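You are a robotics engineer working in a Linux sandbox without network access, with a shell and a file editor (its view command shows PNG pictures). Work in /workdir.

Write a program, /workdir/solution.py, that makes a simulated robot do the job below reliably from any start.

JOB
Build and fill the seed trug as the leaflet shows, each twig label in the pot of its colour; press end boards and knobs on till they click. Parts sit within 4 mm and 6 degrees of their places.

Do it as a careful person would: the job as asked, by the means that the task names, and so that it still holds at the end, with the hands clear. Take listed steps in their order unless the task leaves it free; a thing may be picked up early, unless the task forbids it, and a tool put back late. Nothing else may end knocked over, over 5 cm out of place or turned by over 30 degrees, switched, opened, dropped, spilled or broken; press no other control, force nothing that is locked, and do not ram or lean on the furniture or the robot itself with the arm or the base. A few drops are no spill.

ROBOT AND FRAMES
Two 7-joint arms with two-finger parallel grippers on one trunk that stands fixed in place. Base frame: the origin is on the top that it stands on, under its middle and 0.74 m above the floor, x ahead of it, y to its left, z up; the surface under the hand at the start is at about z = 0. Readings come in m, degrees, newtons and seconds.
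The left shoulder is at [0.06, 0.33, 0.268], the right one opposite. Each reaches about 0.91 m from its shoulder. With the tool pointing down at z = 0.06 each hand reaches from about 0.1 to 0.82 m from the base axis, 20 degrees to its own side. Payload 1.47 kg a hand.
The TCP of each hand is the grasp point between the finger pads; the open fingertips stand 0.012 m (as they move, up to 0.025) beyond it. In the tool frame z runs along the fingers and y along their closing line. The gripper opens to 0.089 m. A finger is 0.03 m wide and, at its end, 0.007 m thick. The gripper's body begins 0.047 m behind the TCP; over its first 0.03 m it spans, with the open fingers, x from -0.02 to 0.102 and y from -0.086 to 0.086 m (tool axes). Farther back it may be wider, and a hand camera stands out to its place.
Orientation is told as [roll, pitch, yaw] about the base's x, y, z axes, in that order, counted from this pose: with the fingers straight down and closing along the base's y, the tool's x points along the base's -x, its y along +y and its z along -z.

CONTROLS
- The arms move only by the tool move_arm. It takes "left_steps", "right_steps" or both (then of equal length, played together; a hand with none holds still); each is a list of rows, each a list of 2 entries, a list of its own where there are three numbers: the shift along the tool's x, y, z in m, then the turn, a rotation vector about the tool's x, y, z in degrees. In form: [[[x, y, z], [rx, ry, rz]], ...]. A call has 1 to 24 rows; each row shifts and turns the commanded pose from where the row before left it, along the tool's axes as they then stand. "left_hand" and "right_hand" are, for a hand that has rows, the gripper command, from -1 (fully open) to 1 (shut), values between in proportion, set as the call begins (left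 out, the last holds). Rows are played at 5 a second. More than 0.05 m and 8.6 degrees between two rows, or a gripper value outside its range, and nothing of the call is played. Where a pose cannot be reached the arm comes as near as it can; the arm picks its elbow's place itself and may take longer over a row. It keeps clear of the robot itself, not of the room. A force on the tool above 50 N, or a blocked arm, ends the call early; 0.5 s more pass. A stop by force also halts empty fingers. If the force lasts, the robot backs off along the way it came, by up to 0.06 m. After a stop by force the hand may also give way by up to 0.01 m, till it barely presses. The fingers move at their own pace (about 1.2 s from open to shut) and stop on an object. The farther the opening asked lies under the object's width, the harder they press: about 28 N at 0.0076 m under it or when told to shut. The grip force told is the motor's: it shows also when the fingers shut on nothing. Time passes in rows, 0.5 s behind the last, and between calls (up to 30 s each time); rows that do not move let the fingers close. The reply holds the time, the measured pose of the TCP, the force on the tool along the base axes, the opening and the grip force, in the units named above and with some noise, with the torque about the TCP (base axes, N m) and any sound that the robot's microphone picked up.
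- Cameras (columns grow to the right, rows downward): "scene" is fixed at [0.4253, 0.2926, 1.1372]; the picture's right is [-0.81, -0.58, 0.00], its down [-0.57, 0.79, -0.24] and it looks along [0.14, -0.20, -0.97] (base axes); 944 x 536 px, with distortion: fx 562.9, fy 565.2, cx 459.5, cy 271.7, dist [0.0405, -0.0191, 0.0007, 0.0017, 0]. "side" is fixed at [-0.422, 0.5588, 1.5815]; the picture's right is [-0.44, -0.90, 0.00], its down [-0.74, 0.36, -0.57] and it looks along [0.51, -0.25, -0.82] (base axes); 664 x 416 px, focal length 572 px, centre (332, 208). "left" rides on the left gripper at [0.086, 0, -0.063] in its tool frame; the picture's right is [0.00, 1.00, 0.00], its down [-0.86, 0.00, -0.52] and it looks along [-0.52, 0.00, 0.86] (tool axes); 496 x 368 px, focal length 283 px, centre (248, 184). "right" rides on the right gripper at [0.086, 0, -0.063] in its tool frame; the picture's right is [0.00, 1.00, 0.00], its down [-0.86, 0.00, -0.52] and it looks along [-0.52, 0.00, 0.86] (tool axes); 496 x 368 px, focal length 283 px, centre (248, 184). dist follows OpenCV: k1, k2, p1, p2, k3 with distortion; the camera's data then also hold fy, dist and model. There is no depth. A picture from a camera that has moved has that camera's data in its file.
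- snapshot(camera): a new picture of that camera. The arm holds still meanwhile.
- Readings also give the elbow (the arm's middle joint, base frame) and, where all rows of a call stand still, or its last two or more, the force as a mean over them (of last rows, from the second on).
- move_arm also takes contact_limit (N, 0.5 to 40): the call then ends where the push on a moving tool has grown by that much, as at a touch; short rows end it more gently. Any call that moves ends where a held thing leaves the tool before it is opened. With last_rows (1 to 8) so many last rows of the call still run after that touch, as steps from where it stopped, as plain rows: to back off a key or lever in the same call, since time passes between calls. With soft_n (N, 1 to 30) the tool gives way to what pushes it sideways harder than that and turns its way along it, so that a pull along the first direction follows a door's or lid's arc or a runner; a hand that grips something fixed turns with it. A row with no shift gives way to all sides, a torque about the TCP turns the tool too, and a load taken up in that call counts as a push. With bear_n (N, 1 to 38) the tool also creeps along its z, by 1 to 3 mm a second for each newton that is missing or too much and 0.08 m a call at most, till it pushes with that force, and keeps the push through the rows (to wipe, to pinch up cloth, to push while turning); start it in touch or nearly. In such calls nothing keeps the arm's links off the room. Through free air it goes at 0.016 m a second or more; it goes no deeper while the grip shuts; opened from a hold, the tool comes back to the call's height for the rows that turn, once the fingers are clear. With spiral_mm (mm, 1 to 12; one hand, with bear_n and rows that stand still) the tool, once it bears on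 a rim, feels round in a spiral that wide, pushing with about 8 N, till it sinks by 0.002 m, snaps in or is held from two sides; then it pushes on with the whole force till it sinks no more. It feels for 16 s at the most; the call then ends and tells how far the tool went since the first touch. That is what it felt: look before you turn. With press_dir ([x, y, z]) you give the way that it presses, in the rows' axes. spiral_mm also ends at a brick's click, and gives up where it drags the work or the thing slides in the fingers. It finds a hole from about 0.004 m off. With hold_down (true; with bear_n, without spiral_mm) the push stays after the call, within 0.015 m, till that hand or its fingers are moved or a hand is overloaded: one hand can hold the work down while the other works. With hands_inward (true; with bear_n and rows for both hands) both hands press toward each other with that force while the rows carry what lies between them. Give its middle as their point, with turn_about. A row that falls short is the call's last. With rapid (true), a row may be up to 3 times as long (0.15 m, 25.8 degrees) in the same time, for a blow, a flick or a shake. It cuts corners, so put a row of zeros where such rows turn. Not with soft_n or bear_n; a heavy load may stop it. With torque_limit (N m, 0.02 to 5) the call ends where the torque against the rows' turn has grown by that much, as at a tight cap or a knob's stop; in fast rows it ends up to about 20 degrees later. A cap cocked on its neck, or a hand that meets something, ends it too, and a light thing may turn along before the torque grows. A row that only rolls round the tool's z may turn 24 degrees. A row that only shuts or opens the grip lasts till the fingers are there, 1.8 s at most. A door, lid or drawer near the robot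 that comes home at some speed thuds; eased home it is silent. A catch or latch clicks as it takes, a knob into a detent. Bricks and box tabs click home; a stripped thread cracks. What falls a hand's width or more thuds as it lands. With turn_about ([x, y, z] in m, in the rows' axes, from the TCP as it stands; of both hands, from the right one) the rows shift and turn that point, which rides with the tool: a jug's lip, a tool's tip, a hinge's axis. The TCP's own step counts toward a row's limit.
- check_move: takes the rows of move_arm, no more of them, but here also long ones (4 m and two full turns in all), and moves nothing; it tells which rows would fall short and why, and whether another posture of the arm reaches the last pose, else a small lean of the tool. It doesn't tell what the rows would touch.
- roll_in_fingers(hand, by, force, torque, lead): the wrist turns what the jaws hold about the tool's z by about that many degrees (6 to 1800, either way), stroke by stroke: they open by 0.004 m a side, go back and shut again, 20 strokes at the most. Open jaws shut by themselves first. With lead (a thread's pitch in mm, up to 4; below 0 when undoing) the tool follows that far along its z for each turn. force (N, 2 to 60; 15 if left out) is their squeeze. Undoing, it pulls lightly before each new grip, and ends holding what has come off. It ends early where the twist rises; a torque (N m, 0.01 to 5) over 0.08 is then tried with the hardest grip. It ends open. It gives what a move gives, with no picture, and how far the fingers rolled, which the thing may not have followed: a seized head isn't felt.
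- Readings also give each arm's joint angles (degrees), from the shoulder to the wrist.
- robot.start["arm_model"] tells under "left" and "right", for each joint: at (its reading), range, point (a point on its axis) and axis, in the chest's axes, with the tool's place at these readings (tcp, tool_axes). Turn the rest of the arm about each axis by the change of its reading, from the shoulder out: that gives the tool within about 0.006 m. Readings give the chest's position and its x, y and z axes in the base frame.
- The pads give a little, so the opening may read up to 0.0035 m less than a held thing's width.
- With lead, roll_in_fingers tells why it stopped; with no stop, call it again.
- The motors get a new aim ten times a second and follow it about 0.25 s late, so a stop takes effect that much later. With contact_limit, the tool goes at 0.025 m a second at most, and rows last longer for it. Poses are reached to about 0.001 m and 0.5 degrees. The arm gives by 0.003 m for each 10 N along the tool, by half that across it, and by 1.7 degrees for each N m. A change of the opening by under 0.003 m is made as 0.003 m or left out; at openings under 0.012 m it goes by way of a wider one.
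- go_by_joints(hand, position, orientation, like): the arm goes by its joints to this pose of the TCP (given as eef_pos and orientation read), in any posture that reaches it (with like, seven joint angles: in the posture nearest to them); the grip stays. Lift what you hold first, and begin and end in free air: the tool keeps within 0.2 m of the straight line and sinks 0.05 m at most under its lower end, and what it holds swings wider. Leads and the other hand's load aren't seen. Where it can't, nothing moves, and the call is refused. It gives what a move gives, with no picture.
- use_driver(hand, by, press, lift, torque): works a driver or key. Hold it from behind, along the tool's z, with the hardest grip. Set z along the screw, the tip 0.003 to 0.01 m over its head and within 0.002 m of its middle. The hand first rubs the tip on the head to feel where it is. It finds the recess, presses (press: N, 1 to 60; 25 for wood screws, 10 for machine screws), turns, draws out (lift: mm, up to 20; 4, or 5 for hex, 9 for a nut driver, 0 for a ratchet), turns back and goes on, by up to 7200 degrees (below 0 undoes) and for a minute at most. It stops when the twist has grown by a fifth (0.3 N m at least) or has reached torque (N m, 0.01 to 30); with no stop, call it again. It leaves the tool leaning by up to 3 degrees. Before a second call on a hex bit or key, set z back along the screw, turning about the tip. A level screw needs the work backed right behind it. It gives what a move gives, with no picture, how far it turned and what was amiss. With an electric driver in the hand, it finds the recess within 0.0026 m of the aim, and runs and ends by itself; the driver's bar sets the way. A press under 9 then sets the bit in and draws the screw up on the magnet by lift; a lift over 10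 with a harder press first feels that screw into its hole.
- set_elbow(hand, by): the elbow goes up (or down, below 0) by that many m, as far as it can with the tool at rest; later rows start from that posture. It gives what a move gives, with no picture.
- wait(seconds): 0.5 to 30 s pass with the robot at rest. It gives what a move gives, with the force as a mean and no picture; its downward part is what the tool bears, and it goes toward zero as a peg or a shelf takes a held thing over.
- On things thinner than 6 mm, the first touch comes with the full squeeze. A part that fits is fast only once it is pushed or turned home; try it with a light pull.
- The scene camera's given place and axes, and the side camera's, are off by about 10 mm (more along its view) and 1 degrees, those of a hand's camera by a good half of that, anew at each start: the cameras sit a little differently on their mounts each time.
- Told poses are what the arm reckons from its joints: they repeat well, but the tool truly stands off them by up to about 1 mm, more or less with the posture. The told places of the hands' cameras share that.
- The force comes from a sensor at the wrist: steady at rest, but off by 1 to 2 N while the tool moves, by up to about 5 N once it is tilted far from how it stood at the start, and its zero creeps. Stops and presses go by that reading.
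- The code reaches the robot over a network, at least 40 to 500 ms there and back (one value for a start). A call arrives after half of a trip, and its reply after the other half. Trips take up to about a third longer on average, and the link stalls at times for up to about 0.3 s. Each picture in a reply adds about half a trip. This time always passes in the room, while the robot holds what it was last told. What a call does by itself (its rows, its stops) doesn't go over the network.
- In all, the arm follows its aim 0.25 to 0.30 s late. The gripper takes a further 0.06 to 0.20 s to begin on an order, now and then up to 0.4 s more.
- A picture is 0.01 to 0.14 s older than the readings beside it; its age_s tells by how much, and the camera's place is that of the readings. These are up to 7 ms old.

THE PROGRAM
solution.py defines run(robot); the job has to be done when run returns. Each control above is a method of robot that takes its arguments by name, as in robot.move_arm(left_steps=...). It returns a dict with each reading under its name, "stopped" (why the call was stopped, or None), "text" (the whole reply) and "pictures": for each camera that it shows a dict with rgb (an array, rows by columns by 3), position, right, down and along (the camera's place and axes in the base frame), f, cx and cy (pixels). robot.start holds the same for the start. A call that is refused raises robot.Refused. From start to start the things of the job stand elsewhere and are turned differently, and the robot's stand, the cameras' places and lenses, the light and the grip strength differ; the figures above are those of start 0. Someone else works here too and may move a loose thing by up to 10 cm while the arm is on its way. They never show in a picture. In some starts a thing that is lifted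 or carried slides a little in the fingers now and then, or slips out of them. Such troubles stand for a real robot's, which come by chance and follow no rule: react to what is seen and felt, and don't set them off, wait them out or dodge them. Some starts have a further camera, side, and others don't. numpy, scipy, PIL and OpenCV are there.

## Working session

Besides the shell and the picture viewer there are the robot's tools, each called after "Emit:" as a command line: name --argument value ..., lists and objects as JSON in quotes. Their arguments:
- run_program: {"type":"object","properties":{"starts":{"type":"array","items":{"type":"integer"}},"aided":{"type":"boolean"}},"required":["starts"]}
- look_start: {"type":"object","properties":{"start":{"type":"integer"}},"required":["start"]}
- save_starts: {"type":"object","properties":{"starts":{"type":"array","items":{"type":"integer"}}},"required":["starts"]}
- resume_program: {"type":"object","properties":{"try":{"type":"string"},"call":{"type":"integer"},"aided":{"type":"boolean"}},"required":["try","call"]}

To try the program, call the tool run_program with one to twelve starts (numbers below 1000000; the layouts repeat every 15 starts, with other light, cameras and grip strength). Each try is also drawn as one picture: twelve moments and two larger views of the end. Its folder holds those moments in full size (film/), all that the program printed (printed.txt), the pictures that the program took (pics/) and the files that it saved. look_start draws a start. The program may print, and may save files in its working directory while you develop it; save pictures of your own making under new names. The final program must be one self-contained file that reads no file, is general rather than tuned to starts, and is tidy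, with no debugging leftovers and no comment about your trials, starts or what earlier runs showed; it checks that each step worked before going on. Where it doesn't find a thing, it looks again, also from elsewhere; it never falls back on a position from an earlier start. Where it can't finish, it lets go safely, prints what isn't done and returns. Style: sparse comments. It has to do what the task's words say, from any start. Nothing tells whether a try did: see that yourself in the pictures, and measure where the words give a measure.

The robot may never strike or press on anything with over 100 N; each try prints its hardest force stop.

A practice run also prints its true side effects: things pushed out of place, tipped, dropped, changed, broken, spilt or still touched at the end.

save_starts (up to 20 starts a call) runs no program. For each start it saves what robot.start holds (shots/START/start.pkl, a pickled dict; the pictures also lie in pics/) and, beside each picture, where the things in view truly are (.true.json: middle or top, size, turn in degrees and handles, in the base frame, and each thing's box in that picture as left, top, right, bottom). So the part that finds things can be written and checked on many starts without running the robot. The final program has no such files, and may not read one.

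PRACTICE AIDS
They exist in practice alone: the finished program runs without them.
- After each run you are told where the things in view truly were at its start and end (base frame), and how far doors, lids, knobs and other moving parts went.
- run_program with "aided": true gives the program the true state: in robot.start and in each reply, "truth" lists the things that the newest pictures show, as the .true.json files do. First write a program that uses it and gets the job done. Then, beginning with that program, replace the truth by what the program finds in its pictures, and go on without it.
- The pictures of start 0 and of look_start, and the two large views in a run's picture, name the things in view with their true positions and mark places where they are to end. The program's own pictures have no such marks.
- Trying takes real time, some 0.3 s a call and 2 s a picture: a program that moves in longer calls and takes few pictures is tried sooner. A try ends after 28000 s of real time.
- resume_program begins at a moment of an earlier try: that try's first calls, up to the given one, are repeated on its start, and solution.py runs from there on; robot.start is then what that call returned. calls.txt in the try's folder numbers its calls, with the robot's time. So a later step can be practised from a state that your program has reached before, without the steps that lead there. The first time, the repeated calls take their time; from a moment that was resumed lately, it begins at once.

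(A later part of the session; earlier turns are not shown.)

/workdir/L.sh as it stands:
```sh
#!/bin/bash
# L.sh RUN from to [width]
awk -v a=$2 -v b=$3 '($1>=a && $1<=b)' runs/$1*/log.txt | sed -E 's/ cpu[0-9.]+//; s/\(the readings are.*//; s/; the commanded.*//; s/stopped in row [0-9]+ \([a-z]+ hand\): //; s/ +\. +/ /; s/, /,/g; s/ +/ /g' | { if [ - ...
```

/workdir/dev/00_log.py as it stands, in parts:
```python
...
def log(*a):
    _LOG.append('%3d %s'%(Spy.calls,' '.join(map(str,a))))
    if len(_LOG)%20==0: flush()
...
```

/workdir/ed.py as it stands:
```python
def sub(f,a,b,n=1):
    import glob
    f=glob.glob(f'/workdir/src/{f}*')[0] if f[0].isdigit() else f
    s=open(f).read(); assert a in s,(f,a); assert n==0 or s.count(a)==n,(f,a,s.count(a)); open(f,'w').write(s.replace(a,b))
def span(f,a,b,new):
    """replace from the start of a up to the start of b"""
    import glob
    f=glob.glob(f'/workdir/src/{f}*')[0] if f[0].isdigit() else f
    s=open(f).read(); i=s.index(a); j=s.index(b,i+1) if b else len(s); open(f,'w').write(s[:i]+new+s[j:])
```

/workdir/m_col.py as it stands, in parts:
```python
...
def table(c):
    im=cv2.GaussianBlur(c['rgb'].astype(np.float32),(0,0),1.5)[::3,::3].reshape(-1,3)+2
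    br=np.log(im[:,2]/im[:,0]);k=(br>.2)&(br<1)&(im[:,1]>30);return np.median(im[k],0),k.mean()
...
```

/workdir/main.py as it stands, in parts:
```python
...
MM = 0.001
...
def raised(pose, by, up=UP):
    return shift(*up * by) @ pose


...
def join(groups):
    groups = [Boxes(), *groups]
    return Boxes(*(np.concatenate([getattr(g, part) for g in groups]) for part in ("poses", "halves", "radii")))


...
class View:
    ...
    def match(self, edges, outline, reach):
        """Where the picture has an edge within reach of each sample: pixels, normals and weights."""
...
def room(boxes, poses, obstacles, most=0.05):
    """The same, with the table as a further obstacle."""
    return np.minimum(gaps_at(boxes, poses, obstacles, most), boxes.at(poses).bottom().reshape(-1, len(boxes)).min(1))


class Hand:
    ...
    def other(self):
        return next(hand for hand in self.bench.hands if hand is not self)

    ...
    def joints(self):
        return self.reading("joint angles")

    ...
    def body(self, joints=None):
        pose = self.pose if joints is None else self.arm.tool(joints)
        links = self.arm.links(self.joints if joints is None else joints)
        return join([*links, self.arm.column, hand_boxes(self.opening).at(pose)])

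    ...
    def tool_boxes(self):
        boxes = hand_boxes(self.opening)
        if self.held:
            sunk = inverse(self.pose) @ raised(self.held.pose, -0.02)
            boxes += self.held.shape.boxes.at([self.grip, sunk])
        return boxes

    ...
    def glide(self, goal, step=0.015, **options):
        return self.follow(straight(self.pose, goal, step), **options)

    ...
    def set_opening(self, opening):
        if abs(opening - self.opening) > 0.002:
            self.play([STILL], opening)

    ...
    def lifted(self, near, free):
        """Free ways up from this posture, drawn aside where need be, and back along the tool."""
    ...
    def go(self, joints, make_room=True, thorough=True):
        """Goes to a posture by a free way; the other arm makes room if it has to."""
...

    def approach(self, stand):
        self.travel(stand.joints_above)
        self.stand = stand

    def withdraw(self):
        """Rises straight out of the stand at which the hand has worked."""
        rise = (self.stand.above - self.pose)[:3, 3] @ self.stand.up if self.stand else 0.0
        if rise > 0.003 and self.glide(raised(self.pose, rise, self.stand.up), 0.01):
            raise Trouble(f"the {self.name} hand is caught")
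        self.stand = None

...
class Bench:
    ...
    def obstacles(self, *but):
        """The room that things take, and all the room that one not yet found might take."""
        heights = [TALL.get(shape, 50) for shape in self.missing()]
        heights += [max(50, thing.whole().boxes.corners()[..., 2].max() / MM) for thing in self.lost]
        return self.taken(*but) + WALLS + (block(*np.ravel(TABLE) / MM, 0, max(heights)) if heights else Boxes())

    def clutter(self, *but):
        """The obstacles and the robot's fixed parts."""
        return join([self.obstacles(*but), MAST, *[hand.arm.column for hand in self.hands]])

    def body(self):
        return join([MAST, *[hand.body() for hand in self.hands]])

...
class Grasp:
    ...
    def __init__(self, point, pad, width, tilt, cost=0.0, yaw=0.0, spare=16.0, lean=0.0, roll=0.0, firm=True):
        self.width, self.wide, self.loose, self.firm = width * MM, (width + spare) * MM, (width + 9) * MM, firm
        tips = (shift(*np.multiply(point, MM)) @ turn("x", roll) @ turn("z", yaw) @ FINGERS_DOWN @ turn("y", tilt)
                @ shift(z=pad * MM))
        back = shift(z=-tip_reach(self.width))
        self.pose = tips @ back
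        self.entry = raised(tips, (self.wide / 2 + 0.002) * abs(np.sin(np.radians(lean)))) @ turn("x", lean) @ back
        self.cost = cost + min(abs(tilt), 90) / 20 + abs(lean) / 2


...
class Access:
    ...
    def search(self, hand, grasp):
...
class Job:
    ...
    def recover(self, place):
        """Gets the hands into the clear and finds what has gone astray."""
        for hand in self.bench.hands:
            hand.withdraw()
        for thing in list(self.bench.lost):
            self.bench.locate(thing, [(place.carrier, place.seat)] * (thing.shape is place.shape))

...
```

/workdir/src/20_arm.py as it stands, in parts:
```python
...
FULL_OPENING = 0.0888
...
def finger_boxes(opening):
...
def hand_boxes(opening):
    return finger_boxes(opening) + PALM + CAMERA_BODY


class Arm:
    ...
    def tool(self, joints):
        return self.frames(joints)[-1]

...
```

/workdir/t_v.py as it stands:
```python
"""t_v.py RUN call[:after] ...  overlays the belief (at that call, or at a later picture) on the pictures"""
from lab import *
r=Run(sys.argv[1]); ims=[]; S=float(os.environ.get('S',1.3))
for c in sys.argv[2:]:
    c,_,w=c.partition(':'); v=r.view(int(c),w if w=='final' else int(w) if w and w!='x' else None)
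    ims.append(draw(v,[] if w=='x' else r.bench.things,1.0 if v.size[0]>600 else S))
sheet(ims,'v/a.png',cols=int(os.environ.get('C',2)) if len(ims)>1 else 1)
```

```bash
cd /workdir; cat src/60_bench.py
```

```text
# ---------------------------------------------------------------- knowing where things are

NEEDED = {FLOOR: 1, LEAFLET: 1, PLATE: 1, END_RACK: 1, SLAT_RACK: 1, HANDLE: 1, HOLDER: 1, POT: 6, KNOB: 2}
TALL = {LEAFLET: 265, END_RACK: 155, HOLDER: 95}


def nearest_turn(pose, shape, like):
    """Of the poses at which the shape looks the same, the one turned least from `like`."""
    rest = pose[:3, :3].T @ like[:3, :3]
    yaw = np.degrees(np.arctan2(rest[1, 0] - rest[0, 1], rest[0, 0] + rest[1, 1]))
    return pose @ turn("z", shape.repeat * round(yaw / shape.repeat) if shape.repeat else yaw)


def camera_poses(target, distances, heights):
    """Tool poses from all round that have the target a little above the middle of the hand camera's picture."""
    return np.array([flat(*target, bearing) @ turn("y", 270 - height) @ turn("z", roll)
                     @ shift(z=-distance) @ turn("x", -9) @ inverse(LENS)
                     for bearing in range(0, 360, 15) for height in heights for roll in (90, -90)
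                     for distance in distances])


class Bench:
    """The table with all that is on it, the cameras and the hands."""

    def __init__(self, robot):
        self.robot, self.state = robot, robot.start
        self.hands = [Hand(self, name) for name in HANDS]
        self.scene = Camera()
        self.things, self.lost = [], []
        self.berth, self.clicks = 0.045, 0

    def all_of(self, shape):
        return [thing for thing in self.things if thing.shape is shape]

    def taken(self, *but):
        return join([thing.boxes() for thing in self.things if thing not in but])

    def obstacles(self, *but):
        """The room that things take, and all the room that one not yet found might take."""
        heights = [TALL.get(shape, 50) for shape in self.missing()]
        heights += [max(50, thing.whole().boxes.corners()[..., 2].max() / MM) for thing in self.lost]
        return self.taken(*but) + WALLS + (block(*np.ravel(TABLE) / MM, 0, max(heights)) if heights else Boxes())

    def clutter(self, *but):
        """The obstacles and the robot's fixed parts."""
        return join([self.obstacles(*but), MAST, *[hand.arm.column for hand in self.hands]])

    def body(self):
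        return join([MAST, *[hand.body() for hand in self.hands]])

    def picture(self, hand=None):
        name = hand.name if hand else "scene"
        picture = self.robot.snapshot(camera=name)["pictures"][name]
        if not hand:
            return View(picture, self.scene, self.body().grown(0.01))
        return View(picture, hand.camera, join([MAST, hand.arm.column, hand.other.body(),
                                                finger_boxes(hand.opening).at(hand.pose)]).grown(1.2 * MM))

    def viewpoints(self, hand, points, distances, heights, merit, but, others, screen):
        """Postures from which the hand's camera sees the points, as (merit, hand, joints), the best first.

        The arm keeps clear of the boxes in `others`; those in `screen` stand in its light.
        """
        poses = camera_poses((points.min(0) + points.max(0)) / 2, distances, heights)
        poses = np.concatenate([poses, [hand.pose]])
        joints, fine = hand.arm.solve(poses)
        tool, obstacles = hand.tool_boxes(), self.obstacles(hand.held)
        fine &= joints[:, 3] > 45
        fine[fine] = room(tool, poses[fine], obstacles) >= self.berth
        poses, joints = poses[fine], joints[fine]
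        if not len(poses):
            return []
        elbow_room = hand.robot_room(joints, tool, others)
        fine = (hand.arm_room(joints, obstacles) >= self.berth) & (elbow_room > 0.035)
        lenses = poses @ LENS
        seen = (points - lenses[:, None, :3, 3]) @ lenses[:, :3, :3]
        across, down = seen[..., 0] / seen[..., 2], seen[..., 1] / seen[..., 2]
        framed = (seen[..., 2] > 0.05) & (abs(across) < 0.8) & (down > -0.58) & (down < 0.55)
        framed &= (down < 0.12) | (abs(across) < 0.33)
        worth = framed * (0.2 / np.maximum(seen[..., 2], 0.15)) ** 0.5
        way = abs(joints - hand.joints).max(1)
        bonus = merit(lenses) * (1 - way / 1200) * np.where(way < 25, 1.1, 1.0) * (0.7 + 5 * elbow_room)
        bonus /= 1 + hand.dislike(joints)
        hiding = solids([thing for thing in self.things if thing not in but]) + screen + MAST
        likely = [k for k in np.argsort(-worth.mean(1) * bonus) if fine[k]][:150]
        scores = {k: (worth[k] * ~hiding.hide(lenses[k, :3, 3], points)).mean() * bonus[k] for k in likely}
        chosen = []
        for k in sorted(scores, key=lambda k: -scores[k]):
            if scores[k] > 0.02 and all(abs(joints[k] - joints[other]).max() > 35 for other in chosen):
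                chosen.append(k)
        return [(scores[k], hand, joints[k]) for k in chosen[:5]]

    def go_to_look(self, viewpoints):
        """Brings a hand to the best of the viewpoints that it can get to; returns that hand, or None."""
        viewpoints = sorted(viewpoints, key=lambda viewpoint: -viewpoint[0])
        for k, (_, hand, joints) in enumerate(viewpoints + viewpoints[:2]):
            with contextlib.suppress(Barred):
                hand.withdraw()
                hand.set_opening(FULL_OPENING)
                hand.travel(joints, thorough=k >= len(viewpoints))
                return hand
        return None

    def look_at(self, points, distances=(0.24, 0.32, 0.42), heights=(45, 60, 75), merit=lambda lenses: 1.0,
                hands=None, but=()):
        """A picture of the points by the free hand that sees them best."""
        others = {hand: hand.other.body_to_stay() for hand in hands or self.hands if not hand.held}
        hand = self.go_to_look([viewpoint for hand, other in others.items() for viewpoint
                                in self.viewpoints(hand, points, distances, heights, merit, but, other, other)])
        if not hand:
            raise Barred("no place to look from")
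        return self.picture(hand)

    def sweep(self, order):
        """Pictures of one patch of the table after another, from above and then from lower down."""
        patch = grid((-0.12, 0.13), (-0.12, 0.13), 0.04) + 0.02 * UP
        for heights in ((65, 80, 90), (40, 55)):
            for points in sorted((centre + patch for centre in grid((0.15, 0.9), (-0.25, 0.26), 0.24)), key=order):
                with contextlib.suppress(Barred):
                    yield self.look_at(points, (0.3, 0.38, 0.48), heights)

    def place_by_sight(self, thing, views, slack=RESTING):
        """Fits a thing and its load to the views: True if they bear it out, False if not, None if it hardly shows."""
        before = thing.pose
        if support(views, thing.with_load(), self.things)[1] < 12:
            return None
        fit(views, {thing: slack}, self.things, (6, 4, 2.5, 1.5))
        if support(views, thing.with_load(), self.things)[0] > 0.5:
            return True
        thing.move(before)
        return False

    def find_again(self, thing, views, near=True):
        """Searches the views for a thing that no longer stands where it did."""
        before = thing.pose
        covered = self.taken(*thing.with_load())
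        rest = turn("z", -yaw_of(before)) @ shift(*-before[:2, 3]) @ before
        for view in views:
            pose, score = view.find(thing.whole(), rest, covered, before[:3, 3] if near else None)
            if score > 0.5:
                thing.move(nearest_turn(pose, thing.shape, before))
                if self.place_by_sight(thing, views):
                    return True
                thing.move(before)
        return False

    def notice(self, views):
        """Brings what is believed up to date with the views; returns the things that they bear out."""
        seen = []
        for thing in self.things:
            if not thing.carrier and all(hand.held is not thing for hand in self.hands):
                before, distance = thing.pose, min(apart(view.pose, thing.pose) for view in views)
                there = self.place_by_sight(thing, views, NUDGED)
                if there or (there is False and self.find_again(thing, views)):
                    seen += thing.with_load()
                    if distance > thing.seen_from + 0.05 and apart(before, thing.pose) < 0.005:
                        thing.move(before)
                    else:
                        thing.seen_from = distance
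        for thing in seen:
            if thing.shape in PAINTED:
                thing.tints += [tint for view in views for tint in view.tint(thing, solids(self.things, thing))]
        return seen

    def take_stock(self, view, shapes=NEEDED):
        """Adds the things that are still missing and show in the view."""
        for shape in shapes:
            while shape in self.missing():
                rest = shift(z=PLATE_STAND if shape is PLATE else 0)
                thing = Thing(shape, rest)
                for part, place in STOCK.get(shape, []):
                    Thing(part, place, thing)
                pose, score = view.find(thing.whole(), rest, self.taken().grown(2 * MM))
                if score < (0.72 if shape.radius < 0.05 or shape is HANDLE else 0.5):
                    break
                thing.move(pose)
                self.things += thing.with_load()

    def missing(self):
        return [shape for shape, count in NEEDED.items() if len(self.all_of(shape)) < count]

    def forget(self, thing):
        self.things = [other for other in self.things if other not in thing.with_load()]

    def lose(self, thing):
        thing.rest_on(None)
        self.forget(thing)
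        self.lost.append(thing)

    def free_seats(self, shape):
        return [(rack, seat) for rack in self.things for part, seat in STOCK.get(rack.shape, [])
                if part is shape and all(apart(rack.pose @ seat, thing.pose) > 0.015 for thing in rack.load)]

    def spot(self, thing, views, around, seats):
        """Fits a lost thing to the views in every way in which it may lie; returns the best (share, pose, carrier)."""
        shape, covered, things = thing.whole(), self.taken(), self.things + thing.with_load()
        guesses = [(carrier.pose @ seat, NUDGED, carrier) for carrier, seat in self.free_seats(thing.shape) + seats]
        guesses += [(view.find(shape, rest, covered, around)[0], RESTING, None)
                    for rest in RESTS.get(thing.shape, [np.eye(4)]) for view in views[-2:]]
        if thing.shape in RESTS:
            guesses += [(pose, SETTLED, None) for pose in tumbled_poses(views, shape, around, self.things)]
        found = [(0.0, thing.pose, None)]
        for pose, slack, carrier in guesses:
            if pose is not None:
                thing.move(pose)
                fit(views, {thing: slack}, things, (8, 6, 4, 2.5, 1.5))
                share, count = support(views, thing.with_load(), things)
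                others = [other for other in self.things if other.shape is not HOLDER and other is not carrier]
                share -= solids(others).contain(apply(thing.pose, shape.skin()[0])).mean() + 0.08 * (slack is SETTLED)
                found.append((share * count / (count + 10), thing.pose, carrier))
        return max(found, key=lambda one: one[0])

    def search_round(self, thing, around, seats):
        """Looks for a lost thing round a spot, from one side after another; True once it is borne out from close by."""
        def novelty(lenses):
            sights = [unit(lenses[:, :3, 3] - around) @ unit(view.eye - around) for view in views]
            return 0.2 + ramp(np.max(sights, 0), 0.97, 0.6) if views else 1.0

        views, patch = [], around + grid((-0.1, 0.11), (-0.1, 0.11), 0.04) + 0.02 * UP
        for heights in ((75, 90), (45, 60), (45, 60), (30, 45)):
            with contextlib.suppress(Barred):
                views.append(self.look_at(patch, (0.26, 0.32, 0.4), heights, novelty))
                self.notice(views[-1:])
                share, pose, _ = self.spot(thing, views, around, seats) if len(views) > 1 else (0, None, None)
                if share > 0.4:
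                    thing.move(pose)
                    views.append(self.look_at(outline_points(thing), (0.2, 0.26, 0.34), (35, 50, 65), novelty))
                    share, pose, carrier = self.spot(thing, views, around, seats)
                if share > 0.56:
                    ways_up = [pose, pose @ shift(z=0.02) @ turn("y", 180)] if thing.shape is KNOB else [pose]
                    thing.move(max(ways_up, key=lambda up: sum(view.hollowness(up, self.taken()) for view in views)))
                    thing.rest_on(carrier)
                    return True
        return False

    def locate(self, thing, seats):
        """Searches for a lost thing, first round where it was last and then all over the table."""
        before = thing.pose
        last = apply(before, thing.shape.heart) * [1, 1, 0]

        def spots():
            yield last
            for view in self.sweep(lambda points: np.linalg.norm(points.mean(0) - last)):
                self.notice([view])
                found = [view.find(thing.whole(), rest, self.taken()) for rest in RESTS.get(thing.shape, [np.eye(4)])]
                pose, score = max(found, key=lambda one: one[1])
                if score > 0.55:
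                    yield apply(pose, thing.shape.heart) * [1, 1, 0]

        if not any(self.search_round(thing, around, seats) for around in spots()):
            thing.move(before)
            raise Stuck(f"the {thing} was not found")
        if thing.shape in (PLATE, HANDLE) and lean_of(thing.pose) > 120:
            thing.move(thing.pose @ shift(z=thing.shape.edges["point"][:, 2].max()) @ turn("x", 180))
        thing.move(nearest_turn(thing.pose, thing.shape, before))
        self.lost.remove(thing)
        self.things += thing.with_load()

    def make_sure_of(self, shape):
        """Finds a large thing anew with a hand's camera, first where it is believed to be; returns the view."""
        guesses = self.all_of(shape)
        for guess in guesses:
            self.forget(guess)

        def looks():
            for guess in guesses:
                front = guess.pose[:3, :3] @ (LEAFLET_FACE[:3, 2] if shape is LEAFLET else UP)
                with contextlib.suppress(Barred):
                    yield self.look_at(outline_points(guess), (0.38, 0.46, 0.54), (45, 60, 75),
                                       lambda lenses: ramp(-lenses[:, :3, 2] @ front, 0.4, 0.9))
            yield from self.sweep(lambda points: abs(points[:, 0].mean() - 0.5))

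        for view in looks():
            self.take_stock(view, [shape])
            if self.all_of(shape):
                return view
        raise Trouble(f"the {shape.name} was not found")

    def register(self, view, anchor):
        """Nudges a view whose camera is not yet set right till the anchor shows where it is believed to be."""
        def spread(some, scale):
            return some @ twist(CHANCE.normal(size=(len(some), 6)) * MOUNTING * scale / 2)

        sharp = anchor.whole()
        sharp.edges["depth"][::2] /= 3
        turned = np.array([anchor.pose @ turn("z", yaw) for yaw in range(-6, 7, 3)])
        shifts = np.concatenate([grid((-0.06, 0.06), (-0.06, 0.06), 0.007) + z * UP for z in np.linspace(-0.04, 0.04, 9)])
        seen = Thing(anchor.shape, best_pose({view: view.free_of(view.body)}, sharp, turned, shifts, spread)[0])
        fit([view], {seen: 2 * MOUNTING}, [seen], (8, 6, 4, 3, 2))
        view.nudge = view.nudge @ inverse(view.pose) @ anchor.pose @ inverse(seen.pose) @ view.pose
        return support([view], [anchor], [anchor])[0] > 0.6

    def calibrate(self, overview):
        """Sets the cameras right on their mounts by looking at the floor from several sides."""
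        floor = self.all_of(FLOOR)[0]
        views = []
        for hand in self.hands:
            own = []

            def novelty(lenses):
                likeness = [np.einsum("nij,ij->n", lenses[:, :3, :3], view.told[:3, :3]) for view in own]
                return 3.2 - np.max(likeness, 0).clip(0.3) if own else 1.0

            for _ in range(3):
                own.append(self.look_at(outline_points(floor), (0.27, 0.34, 0.42), (50, 65, 80), novelty, [hand], [floor]))
            views += own
        views = [view for view in [*views, overview] if self.register(view, floor)]
        cameras = [hand.camera for hand in self.hands]
        fit(views, {floor: RESTING * 2}, [floor], (2, 6, 4, 3, 2, 1.5), cameras + [self.scene])
        good = [view for view in views if support([view], [floor], [floor])[0] > 0.6
                and abs(untwist(view.nudge) / POSTURE).max() < 5]
        return views if all(sum(view.camera is camera for view in good) == 3 for camera in cameras) else None

    def adjust(self, views):
        """Refines the cameras' mounts and all places together."""
        fit(views, {thing: RESTING for thing in self.things if not thing.carrier}, self.things, (6, 6, 4, 3, 2, 1.5),
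            [hand.camera for hand in self.hands] + [self.scene])

    def right_way_round(self, floor, views):
        """The floor's pose with its back toward +y: by its grain, or else toward the leaflet or away from the robot."""
        grain = np.concatenate([[0.0], *[view.grain(floor.pose, solids(self.things, floor)) for view in views]]).mean()
        facing = floor.pose[:3, 1] @ (self.all_of(LEAFLET)[0].pose[:3, 1] + [1, 0, 0])
        return floor.pose @ turn("z", 0 if grain + 0.015 * np.sign(facing) > 0 else 180)

    def survey(self):
        """Finds every part, first in the scene camera's picture and then with the hands' cameras."""
        for hand in self.hands:
            hand.glide(raised(hand.pose, max(0.4 - hand.pose[2, 3], 0.01)), 0.03)
            hand.repose(hand.aloft)
            hand.repose(hand.parked)
        overview = self.picture()
        self.take_stock(overview)
        reading = self.make_sure_of(LEAFLET)
        for attempt in range(3):
            if attempt or not self.all_of(FLOOR):
                self.make_sure_of(FLOOR)
            views = self.calibrate(overview)
            if views:
                break
            for hand in self.hands:
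                hand.park()
            overview = self.picture()
        else:
            raise Trouble("the cameras could not be set right on the floor")
        self.things = self.all_of(FLOOR) + self.all_of(LEAFLET)
        for view in reversed(views):
            self.take_stock(view)
        self.adjust(views)
        self.berth = 0.02
        facing = self.right_way_round(self.all_of(FLOOR)[0], views)
        views.insert(0, reading)
        seen = [thing for view in views if view is not overview for thing in self.notice([view])]

        def well_seen(points):
            hiding = solids(self.things)
            return np.any([view.frames(points, 15) & ~(hiding + view.body).hide(view.eye, points) for view in views], 0)

        sweep = (view for _ in range(2) for view in self.sweep(lambda points: well_seen(points).mean()))
        for _ in range(80):
            unseen = [thing for thing in self.things if thing not in seen or (thing.shape in PAINTED and not thing.tints)]
            if any(thing.shape is LEAFLET for thing in unseen):
                view = self.make_sure_of(LEAFLET)
                seen += self.all_of(LEAFLET)
            elif unseen:
                thing = unseen[0].carrier or unseen[0]
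                view = self.look_at(outline_points(*thing.with_load()), but=thing.with_load())
                seen += self.notice([view])
                if thing not in seen:
                    self.forget(thing)
            elif self.missing():
                view = next(sweep, None)
                if not view:
                    break
                seen += self.notice([view])
            else:
                self.adjust(views)
                for floor in self.all_of(FLOOR):
                    floor.move(nearest_turn(floor.pose, FLOOR, facing))
                return self.name_colours()
            self.take_stock(view)
            views.append(view)
        raise Trouble("not found: " + ", ".join(shape.name for shape in self.missing()))

    def name_colours(self):
        for shape in PAINTED:
            things = self.all_of(shape)
            tints = [np.average([t[1:] for t in thing.tints], 0, [t[0] for t in thing.tints]) for thing in things]
            misses = np.linalg.norm(np.array(tints)[:, None] - list(PAINTS.values()), axis=2)
            for k, paint in zip(*linear_sum_assignment(misses ** 2)):
                things[k].colour = list(PAINTS)[paint]


def outline_points(*things):
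    return np.concatenate([apply(thing.pose, thing.shape.edges["point"][:90 // len(things)]) for thing in things])
```

```bash
cd /workdir && ./L.sh 038_start87 28 60 200 | head -60
```

```text
 28 go_b l 0 t72 [573.4,573.0,211.8] F [0.5,0.8,0.1] w88.8 miss1 
 29 go_b l 0 t73 [740.4,256.9,152.8] F [-0.1,1.2,0.4] w88.8 miss1 
 30 PIC left
 30 adjust [-3.1 -4.4 -2.4 | 0.0 0.2 0.5] [0.8 2.7 -15.9 | -0.2 0.7 0.5] [-8.4 -3.3 -13.0 | 0.3 -0.2 0.5] sup 0.91 0.91 0.95 0.95 0.90 0.93 0.97 0.89 0.90 0.93
 31 go_b l 0 t92 [572.6,575.5,212.8] F [0.4,0.6,0.5] w88.8 miss1 
 32 go_b l 0 t93 [224.1,697.6,276.0] F [0.0,-0.3,-0.1] w88.8 miss2 
 33 go_b r 0 t96 [482.3,-318.3,321.9] F [-0.3,-0.2,0.0] w88.8 miss2 
 34 go_b r 0 t98 [223.7,-698.6,436.9] F [-0.4,0.2,0.2] w88.8 miss14 
 35 go_b r 0 t99 [224.1,-698.5,276.1] F [-0.2,-0.1,-0.2] w88.8 miss2 
 36 PIC scene
 36 plan_for handle right tilt 0 cost 12.7 (861.3 -229.4 -0.1 y47.5 l0.0) 
 37 move r 1 right=0.29 t106 [224.1,-698.7,276.3] F [-0.4,0.4,-0.1] w31.1 
 38 go_b r 0 t108 [686.3,-288.1,420.6] F [0.2,0.2,-0.4] w31.1 miss1 
 39 go_b r 0 t110 [806.1,-280.5,80.8] F [0.3,0.1,0.0] w31.1 miss1 
 40 PIC right
 41 move r 11 conta=4 t113 [804.7,-278.7,48.9] F [0.2,-0.1,-0.2] w31.1 
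 42 PIC right
 43 move r 11 conta=3 t116 [804.5,-280.8,30.6] F [-0.1,0.1,-0.2] w31.1 
 44 move r 1 right=1 t118 [806.1,-280.9,34.9] F [0.2,-0.2,4.3] w0.0 
 45 move r 1 right=0.29 t120 [805.8,-280.8,34.8] F [-0.1,0.0,-0.5] w31.9 
 46 move r 8 t122 [804.9,-281.2,76.2] F [0.0,-0.3,-0.4] w31.9 
 47 move r 1 right=-1 t124 [804.9,-281.2,76.1] F [0.2,-0.1,-0.4] w88.8 
 48 go_b r 0 t125 [803.8,-229.7,189.1] F [0.1,-0.1,-0.3] w88.8 miss1 
 49 PIC right
 50 go_b l 0 t128 [731.2,567.6,190.5] F [0.2,1.2,0.3] w88.8 miss0 
 51 go_b l 0 t130 [748.5,-115.0,99.6] F [0.2,1.3,1.4] w88.8 miss2 
 52 move l 4 conta=4 t133 [746.7,-117.8,100.3] F [0.3,1.5,1.3] w88.8 
 53 PIC left
 54 go_b l 0 t135 [728.9,575.3,193.8] F [0.3,1.3,0.0] w88.8 miss2 
 55 go_b l 0 t137 [223.6,698.2,276.3] F [0.0,0.2,0.2] w88.8 miss7 
 56 go_b r 0 t138 [775.0,-233.4,349.6] F [0.0,-0.2,-0.5] w88.8 miss0 
 57 go_b r 0 t140 [563.0,-616.1,323.1] F [-0.4,-0.5,0.1] w88.8 miss0 
 58 go_b r 0 t142 [225.8,-698.8,276.2] F [-0.1,0.5,0.3] w88.8 miss4 
 59 PIC scene
```

```bash
cd /workdir && python3 t_v.py 038_start87 40 42 49 59 && grep -n "^4[2-6] " runs/038_start87/calls.txt; python3 - <<'E'
import json,glob
for f in sorted(glob.glob('/workdir/runs/038_start87/*')): print(f)
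E
```

```text
42:42 113.0 s snapshot
43:43 116.0 s move_arm
44:44 117.6 s move_arm
45:45 119.5 s move_arm
46:46 121.9 s move_arm
/workdir/runs/038_start87/calls.txt
/workdir/runs/038_start87/film
/workdir/runs/038_start87/film.png
/workdir/runs/038_start87/log.txt
/workdir/runs/038_start87/pics
/workdir/runs/038_start87/printed.txt
/workdir/runs/038_start87/snaps.pkl
/workdir/runs/038_start87/solution.py
/workdir/runs/038_start87/truth.pkl
/workdir/runs/038_start87/world.pkl
```

View /workdir/v/a.png

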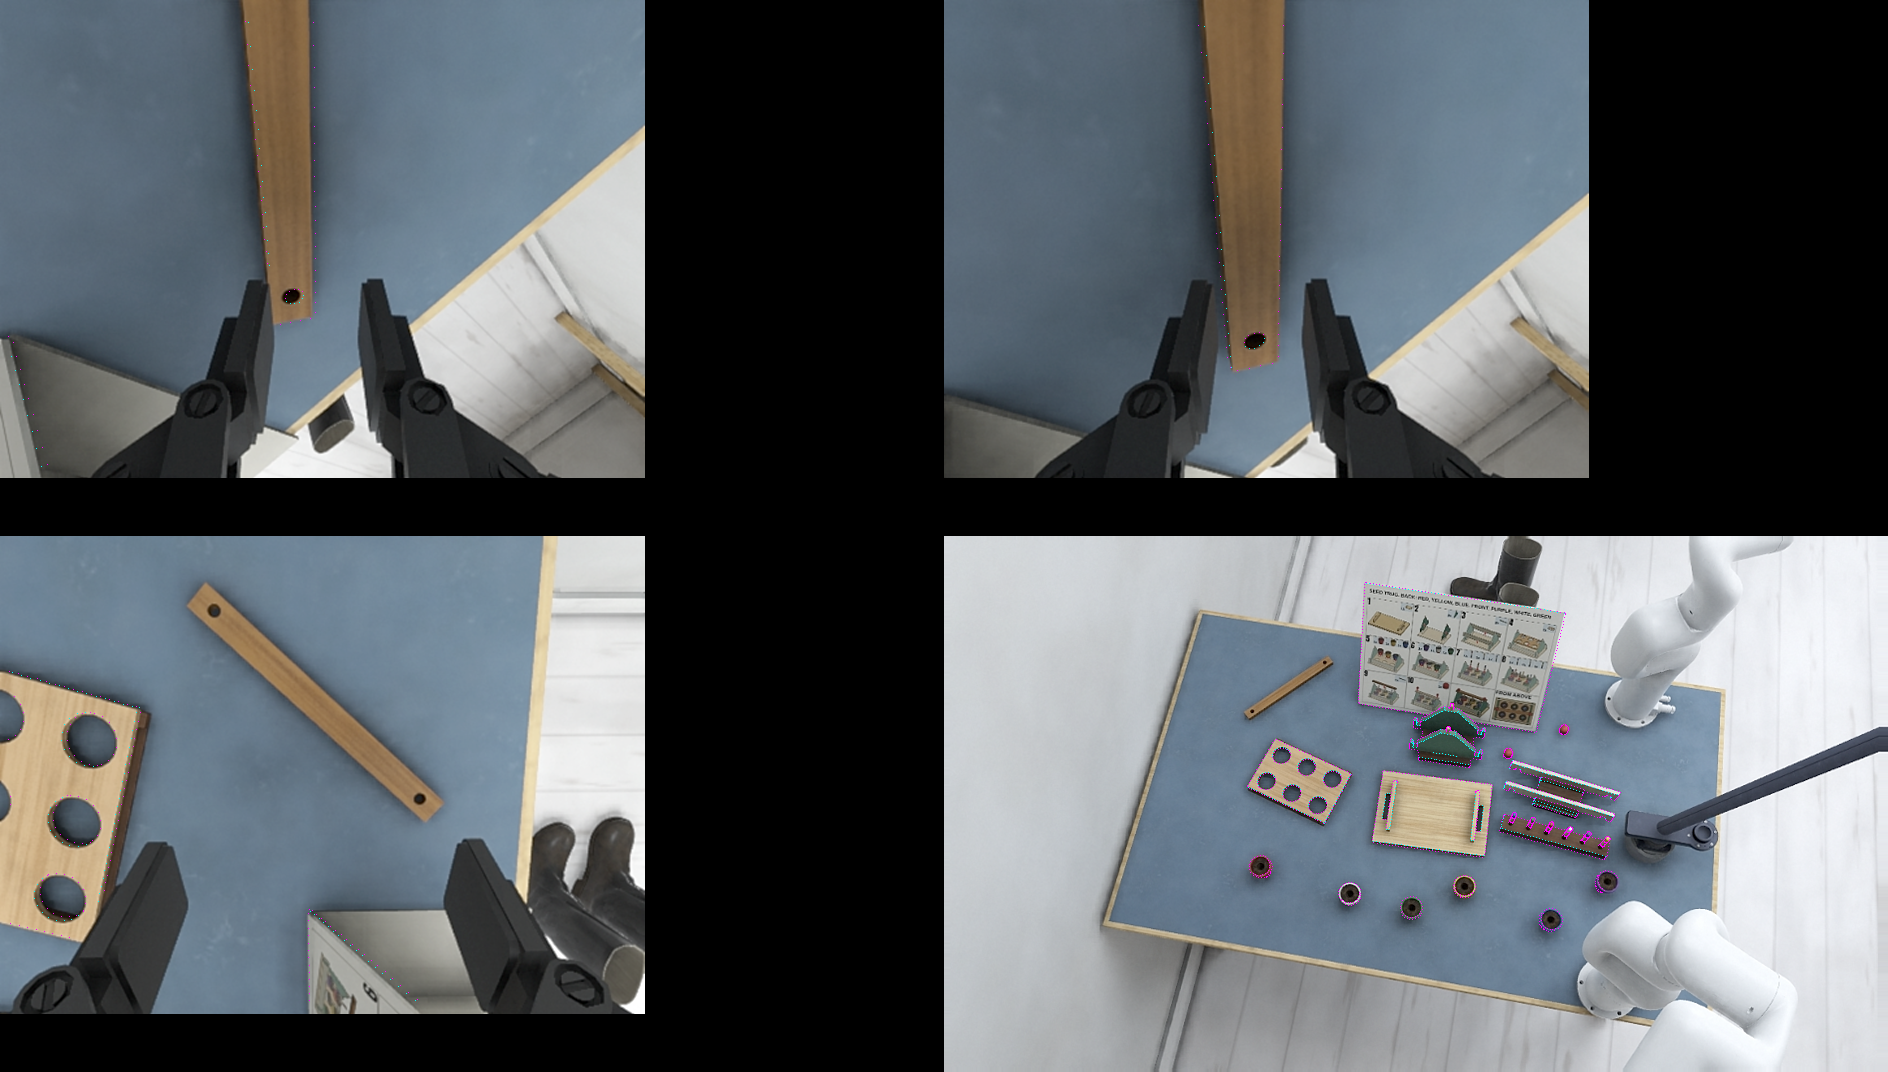

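```bash
cd /workdir && for d in runs/0[2-3]*_start*; do [ -f $d/log.txt ] && awk -v d=$d '/plan_for handle/{c=$0; n=0} c&&/move/&&/(right|left_?)=/{n++; if(n==1)o=$0; if(n==2){print d, c; print "     ", o; print "     ", $0; c=""}}' $d/log.txt; done 2>/dev/null | cut -c1-150 | grep -A1 -B1 -E "=0\.(29|23|16)" | grep -v "^--" | cut -c1-125 | head -70
```

```text
runs/022_start40 551 plan_for handle right tilt 10 cost 8.5 (823.7 -244.6 -0.1 y96.9 l0.0)  cpu2.1
      552   . move r 1 right=0.29 t1119 [317.7, -3.6, 232.1] F [-0.1, 1.2, 0.3] w31.7 q [43, -28, 18, 155, -59, 29, -86]  
      561   . move r 1 right=1 t1136 [815.1, -240.7, 32.6] F [0.5, 0.9, 0.7] w22.9 q [10, 65, -2, 54, -11, 47, -82]  
runs/022_start42 572 plan_for handle right tilt 10 cost 11.7 (862.9 -230.8 0.0 y47.0 l0.0)  cpu3.9
      573   . move r 1 right=0.29 t1288 [409.7, 51.0, 191.3] F [-0.1, 0.3, 0.4] w32.0 q [46, 10, 1, 110, -1, 59, 70]  
      580   . move r 1 right=1 t1302 [837.8, -245.6, 32.4] F [0.0, 0.3, 0.4] w22.8 q [8, 70, -1, 44, -5, 49, -36]  
runs/030_start55 545 plan_for handle right tilt 10 cost 9.2 (822.5 -243.7 0.0 y97.1 l0.0)  cpu2.2
      546   . move r 1 right=0.29 t1202 [380.2, 62.7, 88.1] F [-0.3, 1.0, -0.7] w31.7 q [87, 44, -7, 115, -83, 90, 158]  
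      556   . move r 1 right=1 t1227 [815.5, -239.6, 32.2] F [-0.2, 0.4, -0.1] w23.2 q [11, 65, -4, 54, -8, 47, 96]  
runs/030_start57 503 plan_for handle right tilt 0 cost 12.5 (861.6 -234.0 0.1 y47.4 l0.0)  cpu2.7
      504   . move r 1 right=0.29 t975 [407.0, 48.4, 195.7] F [-0.6, -0.1, 0.5] w32.0 q [46, 9, 2, 112, -1, 58, 28]  
      511   . move r 1 right=1 t989 [806.4, -280.0, 30.6] F [-0.3, -0.4, 0.0] w23.0 q [8, 66, -2, 51, -11, 54, -35]  
runs/035_start70 707 plan_for handle right tilt 10 cost 9.1 (821.3 -245.8 -0.1 y96.9 l0.0)  cpu2.6
      708   . move r 1 right=0.29 t1377 [470.8, -106.0, 231.1] F [0.8, 0.0, -0.3] w31.2 q [16, -12, -1, 140, 66, 45, 73]  
      715   . move r 1 right=1 t1389 [815.1, -240.3, 32.8] F [-0.1, 0.3, -0.3] w22.8 q [11, 64, -3, 54, -10, 47, 98]  
runs/035_start72  44 plan_for handle right tilt 0 cost 12.9 (861.9 -228.6 -0.0 y47.6 l0.0)  cpu2.8
       45   . move r 1 right=0.29 t123 [224.8, -697.8, 276.3] F [0.2, -0.3, 0.2] w31.9 q [-60, -6, -6, 114, -1, 82, 1]  
       52   . move r 1 right=1 t135 [805.7, -278.6, 30.6] F [0.1, -0.4, 0.9] w22.9 q [8, 66, -2, 50, -11, 55, -35]  
runs/038_start85 536 plan_for handle right tilt 10 cost 9.2 (821.6 -243.7 -0.2 y96.6 l0.0)  cpu2.6
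      537   . move r 1 right=0.29 t1037 [429.3, -115.1, 231.5] F [-0.4, 1.2, 0.7] w31.7 q [24, -21, -7, 149, 63, 42, 76]  
      544   . move r 1 right=1 t1050 [815.5, -239.8, 32.8] F [0.6, 0.0, 0.7] w22.9 q [12, 65, -5, 53, -8, 48, 96]  
runs/038_start87  36 plan_for handle right tilt 0 cost 12.7 (861.3 -229.4 -0.1 y47.5 l0.0)  cpu2.7
       37   . move r 1 right=0.29 t106 [224.1, -698.7, 276.3] F [-0.4, 0.4, -0.1] w31.1 q [-64, -6, -2, 114, 0, 82, 0]  
       44   . move r 1 right=1 t118 [806.1, -280.9, 34.9] F [0.2, -0.2, 4.3] w0.0 q [8, 65, -3, 51, -12, 54, -35]  
```

```bash
cd /workdir && grep -n "left the tool" runs/038_start101/log.txt | cut -c1-250; N=$(grep "left the tool" runs/038_start101/log.txt | head -1 | awk '{print $1}'); ./L.sh 038_start101 $((N-16)) $((N+8)) 170
```

```text
611:486   . move r 1 right=0.46 t994 [435.5, -243.6, 106.1] F [-0.2, -1.9, 2.2] w25.2 q [-28, 43, 7, 114, 54, 103, -158]  stopped in row 1 (right hand): the held thing left the tool; the commanded pose is now the measured one
612:487   . go_b r 0  t996 [437.5, -242.9, 139.3] F [-1.7, -3.5, 23.4] w24.4 q [-28, 38, 8, 116, 55, 105, -156] miss2 stopped (right hand): the held thing left the tool; the commanded pose is now the measured one
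470 go_b l 0 t964 [726.1,-21.1,207.0] F [-0.7,-0.8,-0.6] w9.2 miss0 
471 go_b l 0 t966 [395.2,-104.3,350.3] F [-0.4,-0.6,-0.4] w9.2 miss8 
472 go_b l 0 t967 [395.4,-103.7,191.0] F [-0.5,-0.9,-0.7] w9.2 miss9 
473 go_b r 0 t969 [436.0,-242.2,105.6] F [0.0,0.3,-0.2] w88.8 miss2 
474 PIC right
475 PIC left
475 HELD white label slide [-0.8 0.2 1.6 | 0.0 -0.5 0.0] sup [[0.83,54.0],[0.78,32.0]] carrier [0.2 -0.3 -0.0 | 0.0 0.0 0.0] [[0.84,19.0],[1.0,19.0]]
476 move l 11 conta=6 t974 [395.1,-104.0,163.7] F [-0.6,-0.9,-0.3] w9.2 
477 PIC right
478 PIC left
478 HELD white label slide [1.4 0.5 -0.8 | -0.0 -1.1 -0.0] sup [[0.88,51.0],[0.71,28.0]] carrier [0.0 -0.0 -0.0 | -0.0 0.0 -0.0] [[0.82,17.0],[0.93,15.0]]
479 move l 5 conta=6 t977 [394.1,-102.3,160.7] F [-0.3,-1.0,-0.3] w9.2 
480 move l 15 conta=5 t981 [394.5,-102.5,137.5] F [-0.7,-0.8,-0.3] w9.2 
481 move l 14 conta=5 t984 [394.5,-102.5,119.4] F [-0.2,-1.0,0.6] w9.2 TOUCH
481 insert LEFT [0.6 -0.1 -1.4 | -0.3 0.4 -0.1]
482 move l 1 left_=0.59 t985 [393.5,-102.3,119.5] F [-0.2,-0.9,-0.6] w17.5 
483 move l 11 t988 [394.2,-102.3,190.3] F [-0.5,-0.8,-0.9] w17.5 
484 PIC right
485 PIC left
485 FITS white label True [0.7 -0.2 -0.9 | 0.0 -0.5 -0.0]
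485 plan_for green label right tilt 0 cost 0.3 (652.5 -39.7 4.8 y11.6 l0.1) 
486 move r 1 right=0.46 t994 [435.5,-243.6,106.1] F [-0.2,-1.9,2.2] w25.2 the held thing left the tool
487 go_b r 0 t996 [437.5,-242.9,139.3] F [-1.7,-3.5,23.4] w24.4 miss2 stopped (right hand): the held thing left the tool
487 plan_for green label right tilt 0 cost 0.4 (652.5 -39.7 4.8 y11.6 l0.1) 
488 go_b r 0 t998 [437.1,-242.8,179.0] F [-0.1,-0.1,-0.2] w24.1 miss1 
489 go_b r 0 t999 [519.3,-190.3,122.4] F [0.1,-0.3,0.1] w24.1 miss1 
490 go_b r 0 t1001 [651.9,-40.0,207.9] F [0.1,0.0,0.2] w24.1 miss1 
491 go_b r 0 t1002 [652.6,-40.0,169.1] F [-0.4,-0.6,0.1] w24.1 miss1 
492 PIC right
493 move r 13 conta=4 t1006 [652.5,-39.3,125.4] F [0.0,-0.1,0.2] w24.1 
494 PIC right
```

```bash
cd /workdir && python3 - <<'E'
import glob,re
import numpy as np
n=0
for f in sorted(glob.glob('runs/03[0-9]*_start*/log.txt')):
    prev={}
    for l in open(f):
        m=re.match(r'\s*(\d+)\s+\. (move|go_b) (\w) \d+ (.*?)t\d+ \[(.*?)\] F \[(.*?)\] w([\d.]+)(.*)',l)
        if not m: continue
        F=np.array(eval(m[6])); h=m[3]; w=float(m[7])
        g=re.search(r'(right|left_)=(-?[\d.]+)',m[4])
        if g and h in prev:
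            n+=1
            want=44.4*(1-float(g[2]))
            dF=np.linalg.norm(F-prev[h])
            if want>1 and (float(g[2])==-1 or prev[h+'w']>80) and (dF>1.5 or abs(want-w)>1.6 or 'stopped' in l): print(f[5:-8],l.strip()[:150])
        prev[h]=F; prev[h+'w']=w
print(n)
E
grep -n "set_opening" src/*.py
```

```text
030_start55 67   . move l 1 left_=-1 t179 [455.4, 212.0, 214.0] F [-0.4, 0.1, 0.0] w19.3 q [15, -9, 1, 129, 0, 61, 32]  stopped in row 1 (right hand): the held th
035_start70 491   . move l 1 left_=-1 t932 [462.9, -27.4, 270.9] F [-0.1, 0.4, 0.0] w88.8 q [30, 12, 12, 95, 0, 73, -6]
036_start84 184   . move l 1 left_=-1 t414 [597.5, 18.0, 283.0] F [0.1, -0.6, -0.5] w88.7 q [29, 31, 1, 66, 0, 83, 41]
038_start101 486   . move r 1 right=0.46 t994 [435.5, -243.6, 106.1] F [-0.2, -1.9, 2.2] w25.2 q [-28, 43, 7, 114, 54, 103, -158]  stopped in row 1 (right hand): t
3157
src/50_hand.py:202:    def set_opening(self, opening):
src/60_bench.py:99:                hand.set_opening(FULL_OPENING)
src/80_job.py:174:        hand.set_opening(grasp.wide)
src/80_job.py:195:        hand.set_opening(0.0)
src/80_job.py:197:            hand.set_opening(grasp.wide)
src/80_job.py:206:            giver.set_opening(giver.grasp.wide)
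src/80_job.py:342:        hand.set_opening(hand.grasp.loose)
src/80_job.py:359:        plan.hand.set_opening(0.0)
```

```bash
cd /workdir && python3 - <<'E'
from ed import *
sub('50','''    def approach(self, stand):''','''    def prepare_fingers(self, opening):
        """Sets the opening of the empty hand, at the nearest place where the fingers have the room for it."""
        self.withdraw()
        if abs(opening - self.opening) > 0.002:
            swept = join([hand_boxes(width) for width in np.linspace(self.opening, opening, 6)])
            postures = [way[-1] for way in self.lifted(self.joints, lambda a, b: True)] + [self.parked]
            first = np.argmax(room(swept, self.arm.tool(postures), self.bench.clutter() + self.other.body()) > 0.005)
            if first:
                self.go(postures[first])
            self.set_opening(opening)

    def approach(self, stand):''')
sub('60','''                hand.withdraw()
                hand.set_opening(FULL_OPENING)
''','''                hand.prepare_fingers(FULL_OPENING)
''')
sub('80','''        hand.set_opening(grasp.wide)
        hand.approach(stand)''','''        hand.prepare_fingers(grasp.wide)
        hand.approach(stand)''')
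sub('80',"plan.hand.set_opening(0.0)","plan.hand.prepare_fingers(0.0)")
sub('60',"tool, obstacles = hand.tool_boxes(), self.obstacles(hand.held)\n        fine &= joints[:, 3] > 45","tool, obstacles = hand_boxes(FULL_OPENING) + finger_boxes(0.02), self.obstacles()\n        fine &= joints[:, 3] > 45")
sub('80',"[(place.carrier, place.seat)] * (thing.shape is place.shape))","[(place.carrier, place.seat)] if place.carrier and thing.shape is place.shape else [])")
sub('70',"        self.cost = cost + min(abs(tilt), 90) / 20 + abs(lean) / 2","        self.lean, self.cost = lean, cost + min(abs(tilt), 90) / 20 + abs(lean) / 2")
sub('80','''        hand.set_opening(0.0)
        if abs(hand.opening - grasp.width''','''        if grasp.lean:
            # The higher finger only just gets down to the part, so the lower one is set on the table.
            hand.glide(raised(hand.pose, -0.004), MM, contact_limit=3)
        hand.set_opening(0.0)
        if abs(hand.opening - grasp.width''')
E
grep -n "def hand_boxes" -B22 -A22 src/20_arm.py; grep -n "viewpoints(" src/*.py
```

```text
24-CAMERA_BODY = block(72, 104, -14, 14, -96, -58) + bar((34, 0, -122), (82, 0, -88), 9, 9)
25-
26-
27-def finger_swing(opening):
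28-    return np.arcsin((opening / 2 - 0.0089) / 0.055)
29-
30-
31-def tip_reach(opening):
32-    """How far the fingertips stand beyond the TCP."""
33-    return 0.055 * np.cos(finger_swing(opening)) - 0.030
34-
35-
36-def finger_boxes(opening):
37-    y, tip = opening / 2 / MM, tip_reach(opening) / MM
38-    swing = finger_swing(opening) + np.radians(26)
39-    knuckle = (0, 35 + 47 * np.sin(swing), -90 + 47 * np.cos(swing))
40-    finger = join([block(-15.3, 15.3, y, y + 7, tip - 38, tip), block(-10, 10, y, y + 14, tip - 38, tip - 13),
41-                   block(-15, 15, y + 1, y + 19, tip - 54, tip - 38),
42-                   bar((0, y + 14, tip - 48), knuckle, 8, 0, radius=7), bar(knuckle, (0, 35, -90), radius=8)])
43-    return finger.at([np.eye(4), turn("z", 180)])
44-
45-
46:def hand_boxes(opening):
47-    return finger_boxes(opening) + PALM + CAMERA_BODY
48-
49-
50-class Arm:
51-    """Kinematics of one arm; joint angles in degrees, many postures at a time."""
52-
53-    def __init__(self, model, chest):
54-        self.shoulder = np.array(model["point"][0]) + chest
55-        self.sign = np.sign(model["axis"][0][2])
56-        self.limits = np.array(model["range"]) + [[8, -8], [8, -8], [8, -8], [36, -18], [8, -8], [8, -8], [12, -12]]
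57-        self.column = COLUMN.at(shift(*self.shoulder[:2]))
58-        self.parts = {k: boxes if self.shoulder[1] > 0 else boxes.mirrored() for k, boxes in LINK_BOXES.items()}
59-        self.crown = Boxes(shift(*self.shoulder), [0, 0, 0], 0.1)
60-
61-    def frames(self, joints):
62-        joints = np.radians(np.reshape(joints, (-1, 7)))
63-        pose, frames = shift(*self.shoulder), []
64-        for k in range(7):
65-            i, j, angle = (2, 0, joints[:, k]) if k % 2 else (0, 1, self.sign * joints[:, k])
66-            step = np.tile(shift(*LINKS[k]), (len(joints), 1, 1))
67-            step[:, i, i] = step[:, j, j] = np.cos(angle)
68-            step[:, j, i], step[:, i, j] = np.sin(angle), -np.sin(angle)
src/60_bench.py:59:    def viewpoints(self, hand, points, distances, heights, merit, but, others, screen):
src/60_bench.py:108:                                in self.viewpoints(hand, points, distances, heights, merit, but, other, other)])
src/80_job.py:237:        watcher = bench.go_to_look(bench.viewpoints(hand.other, points, (0.17, 0.22, 0.28, 0.36), (20, 32, 45, 58),
```

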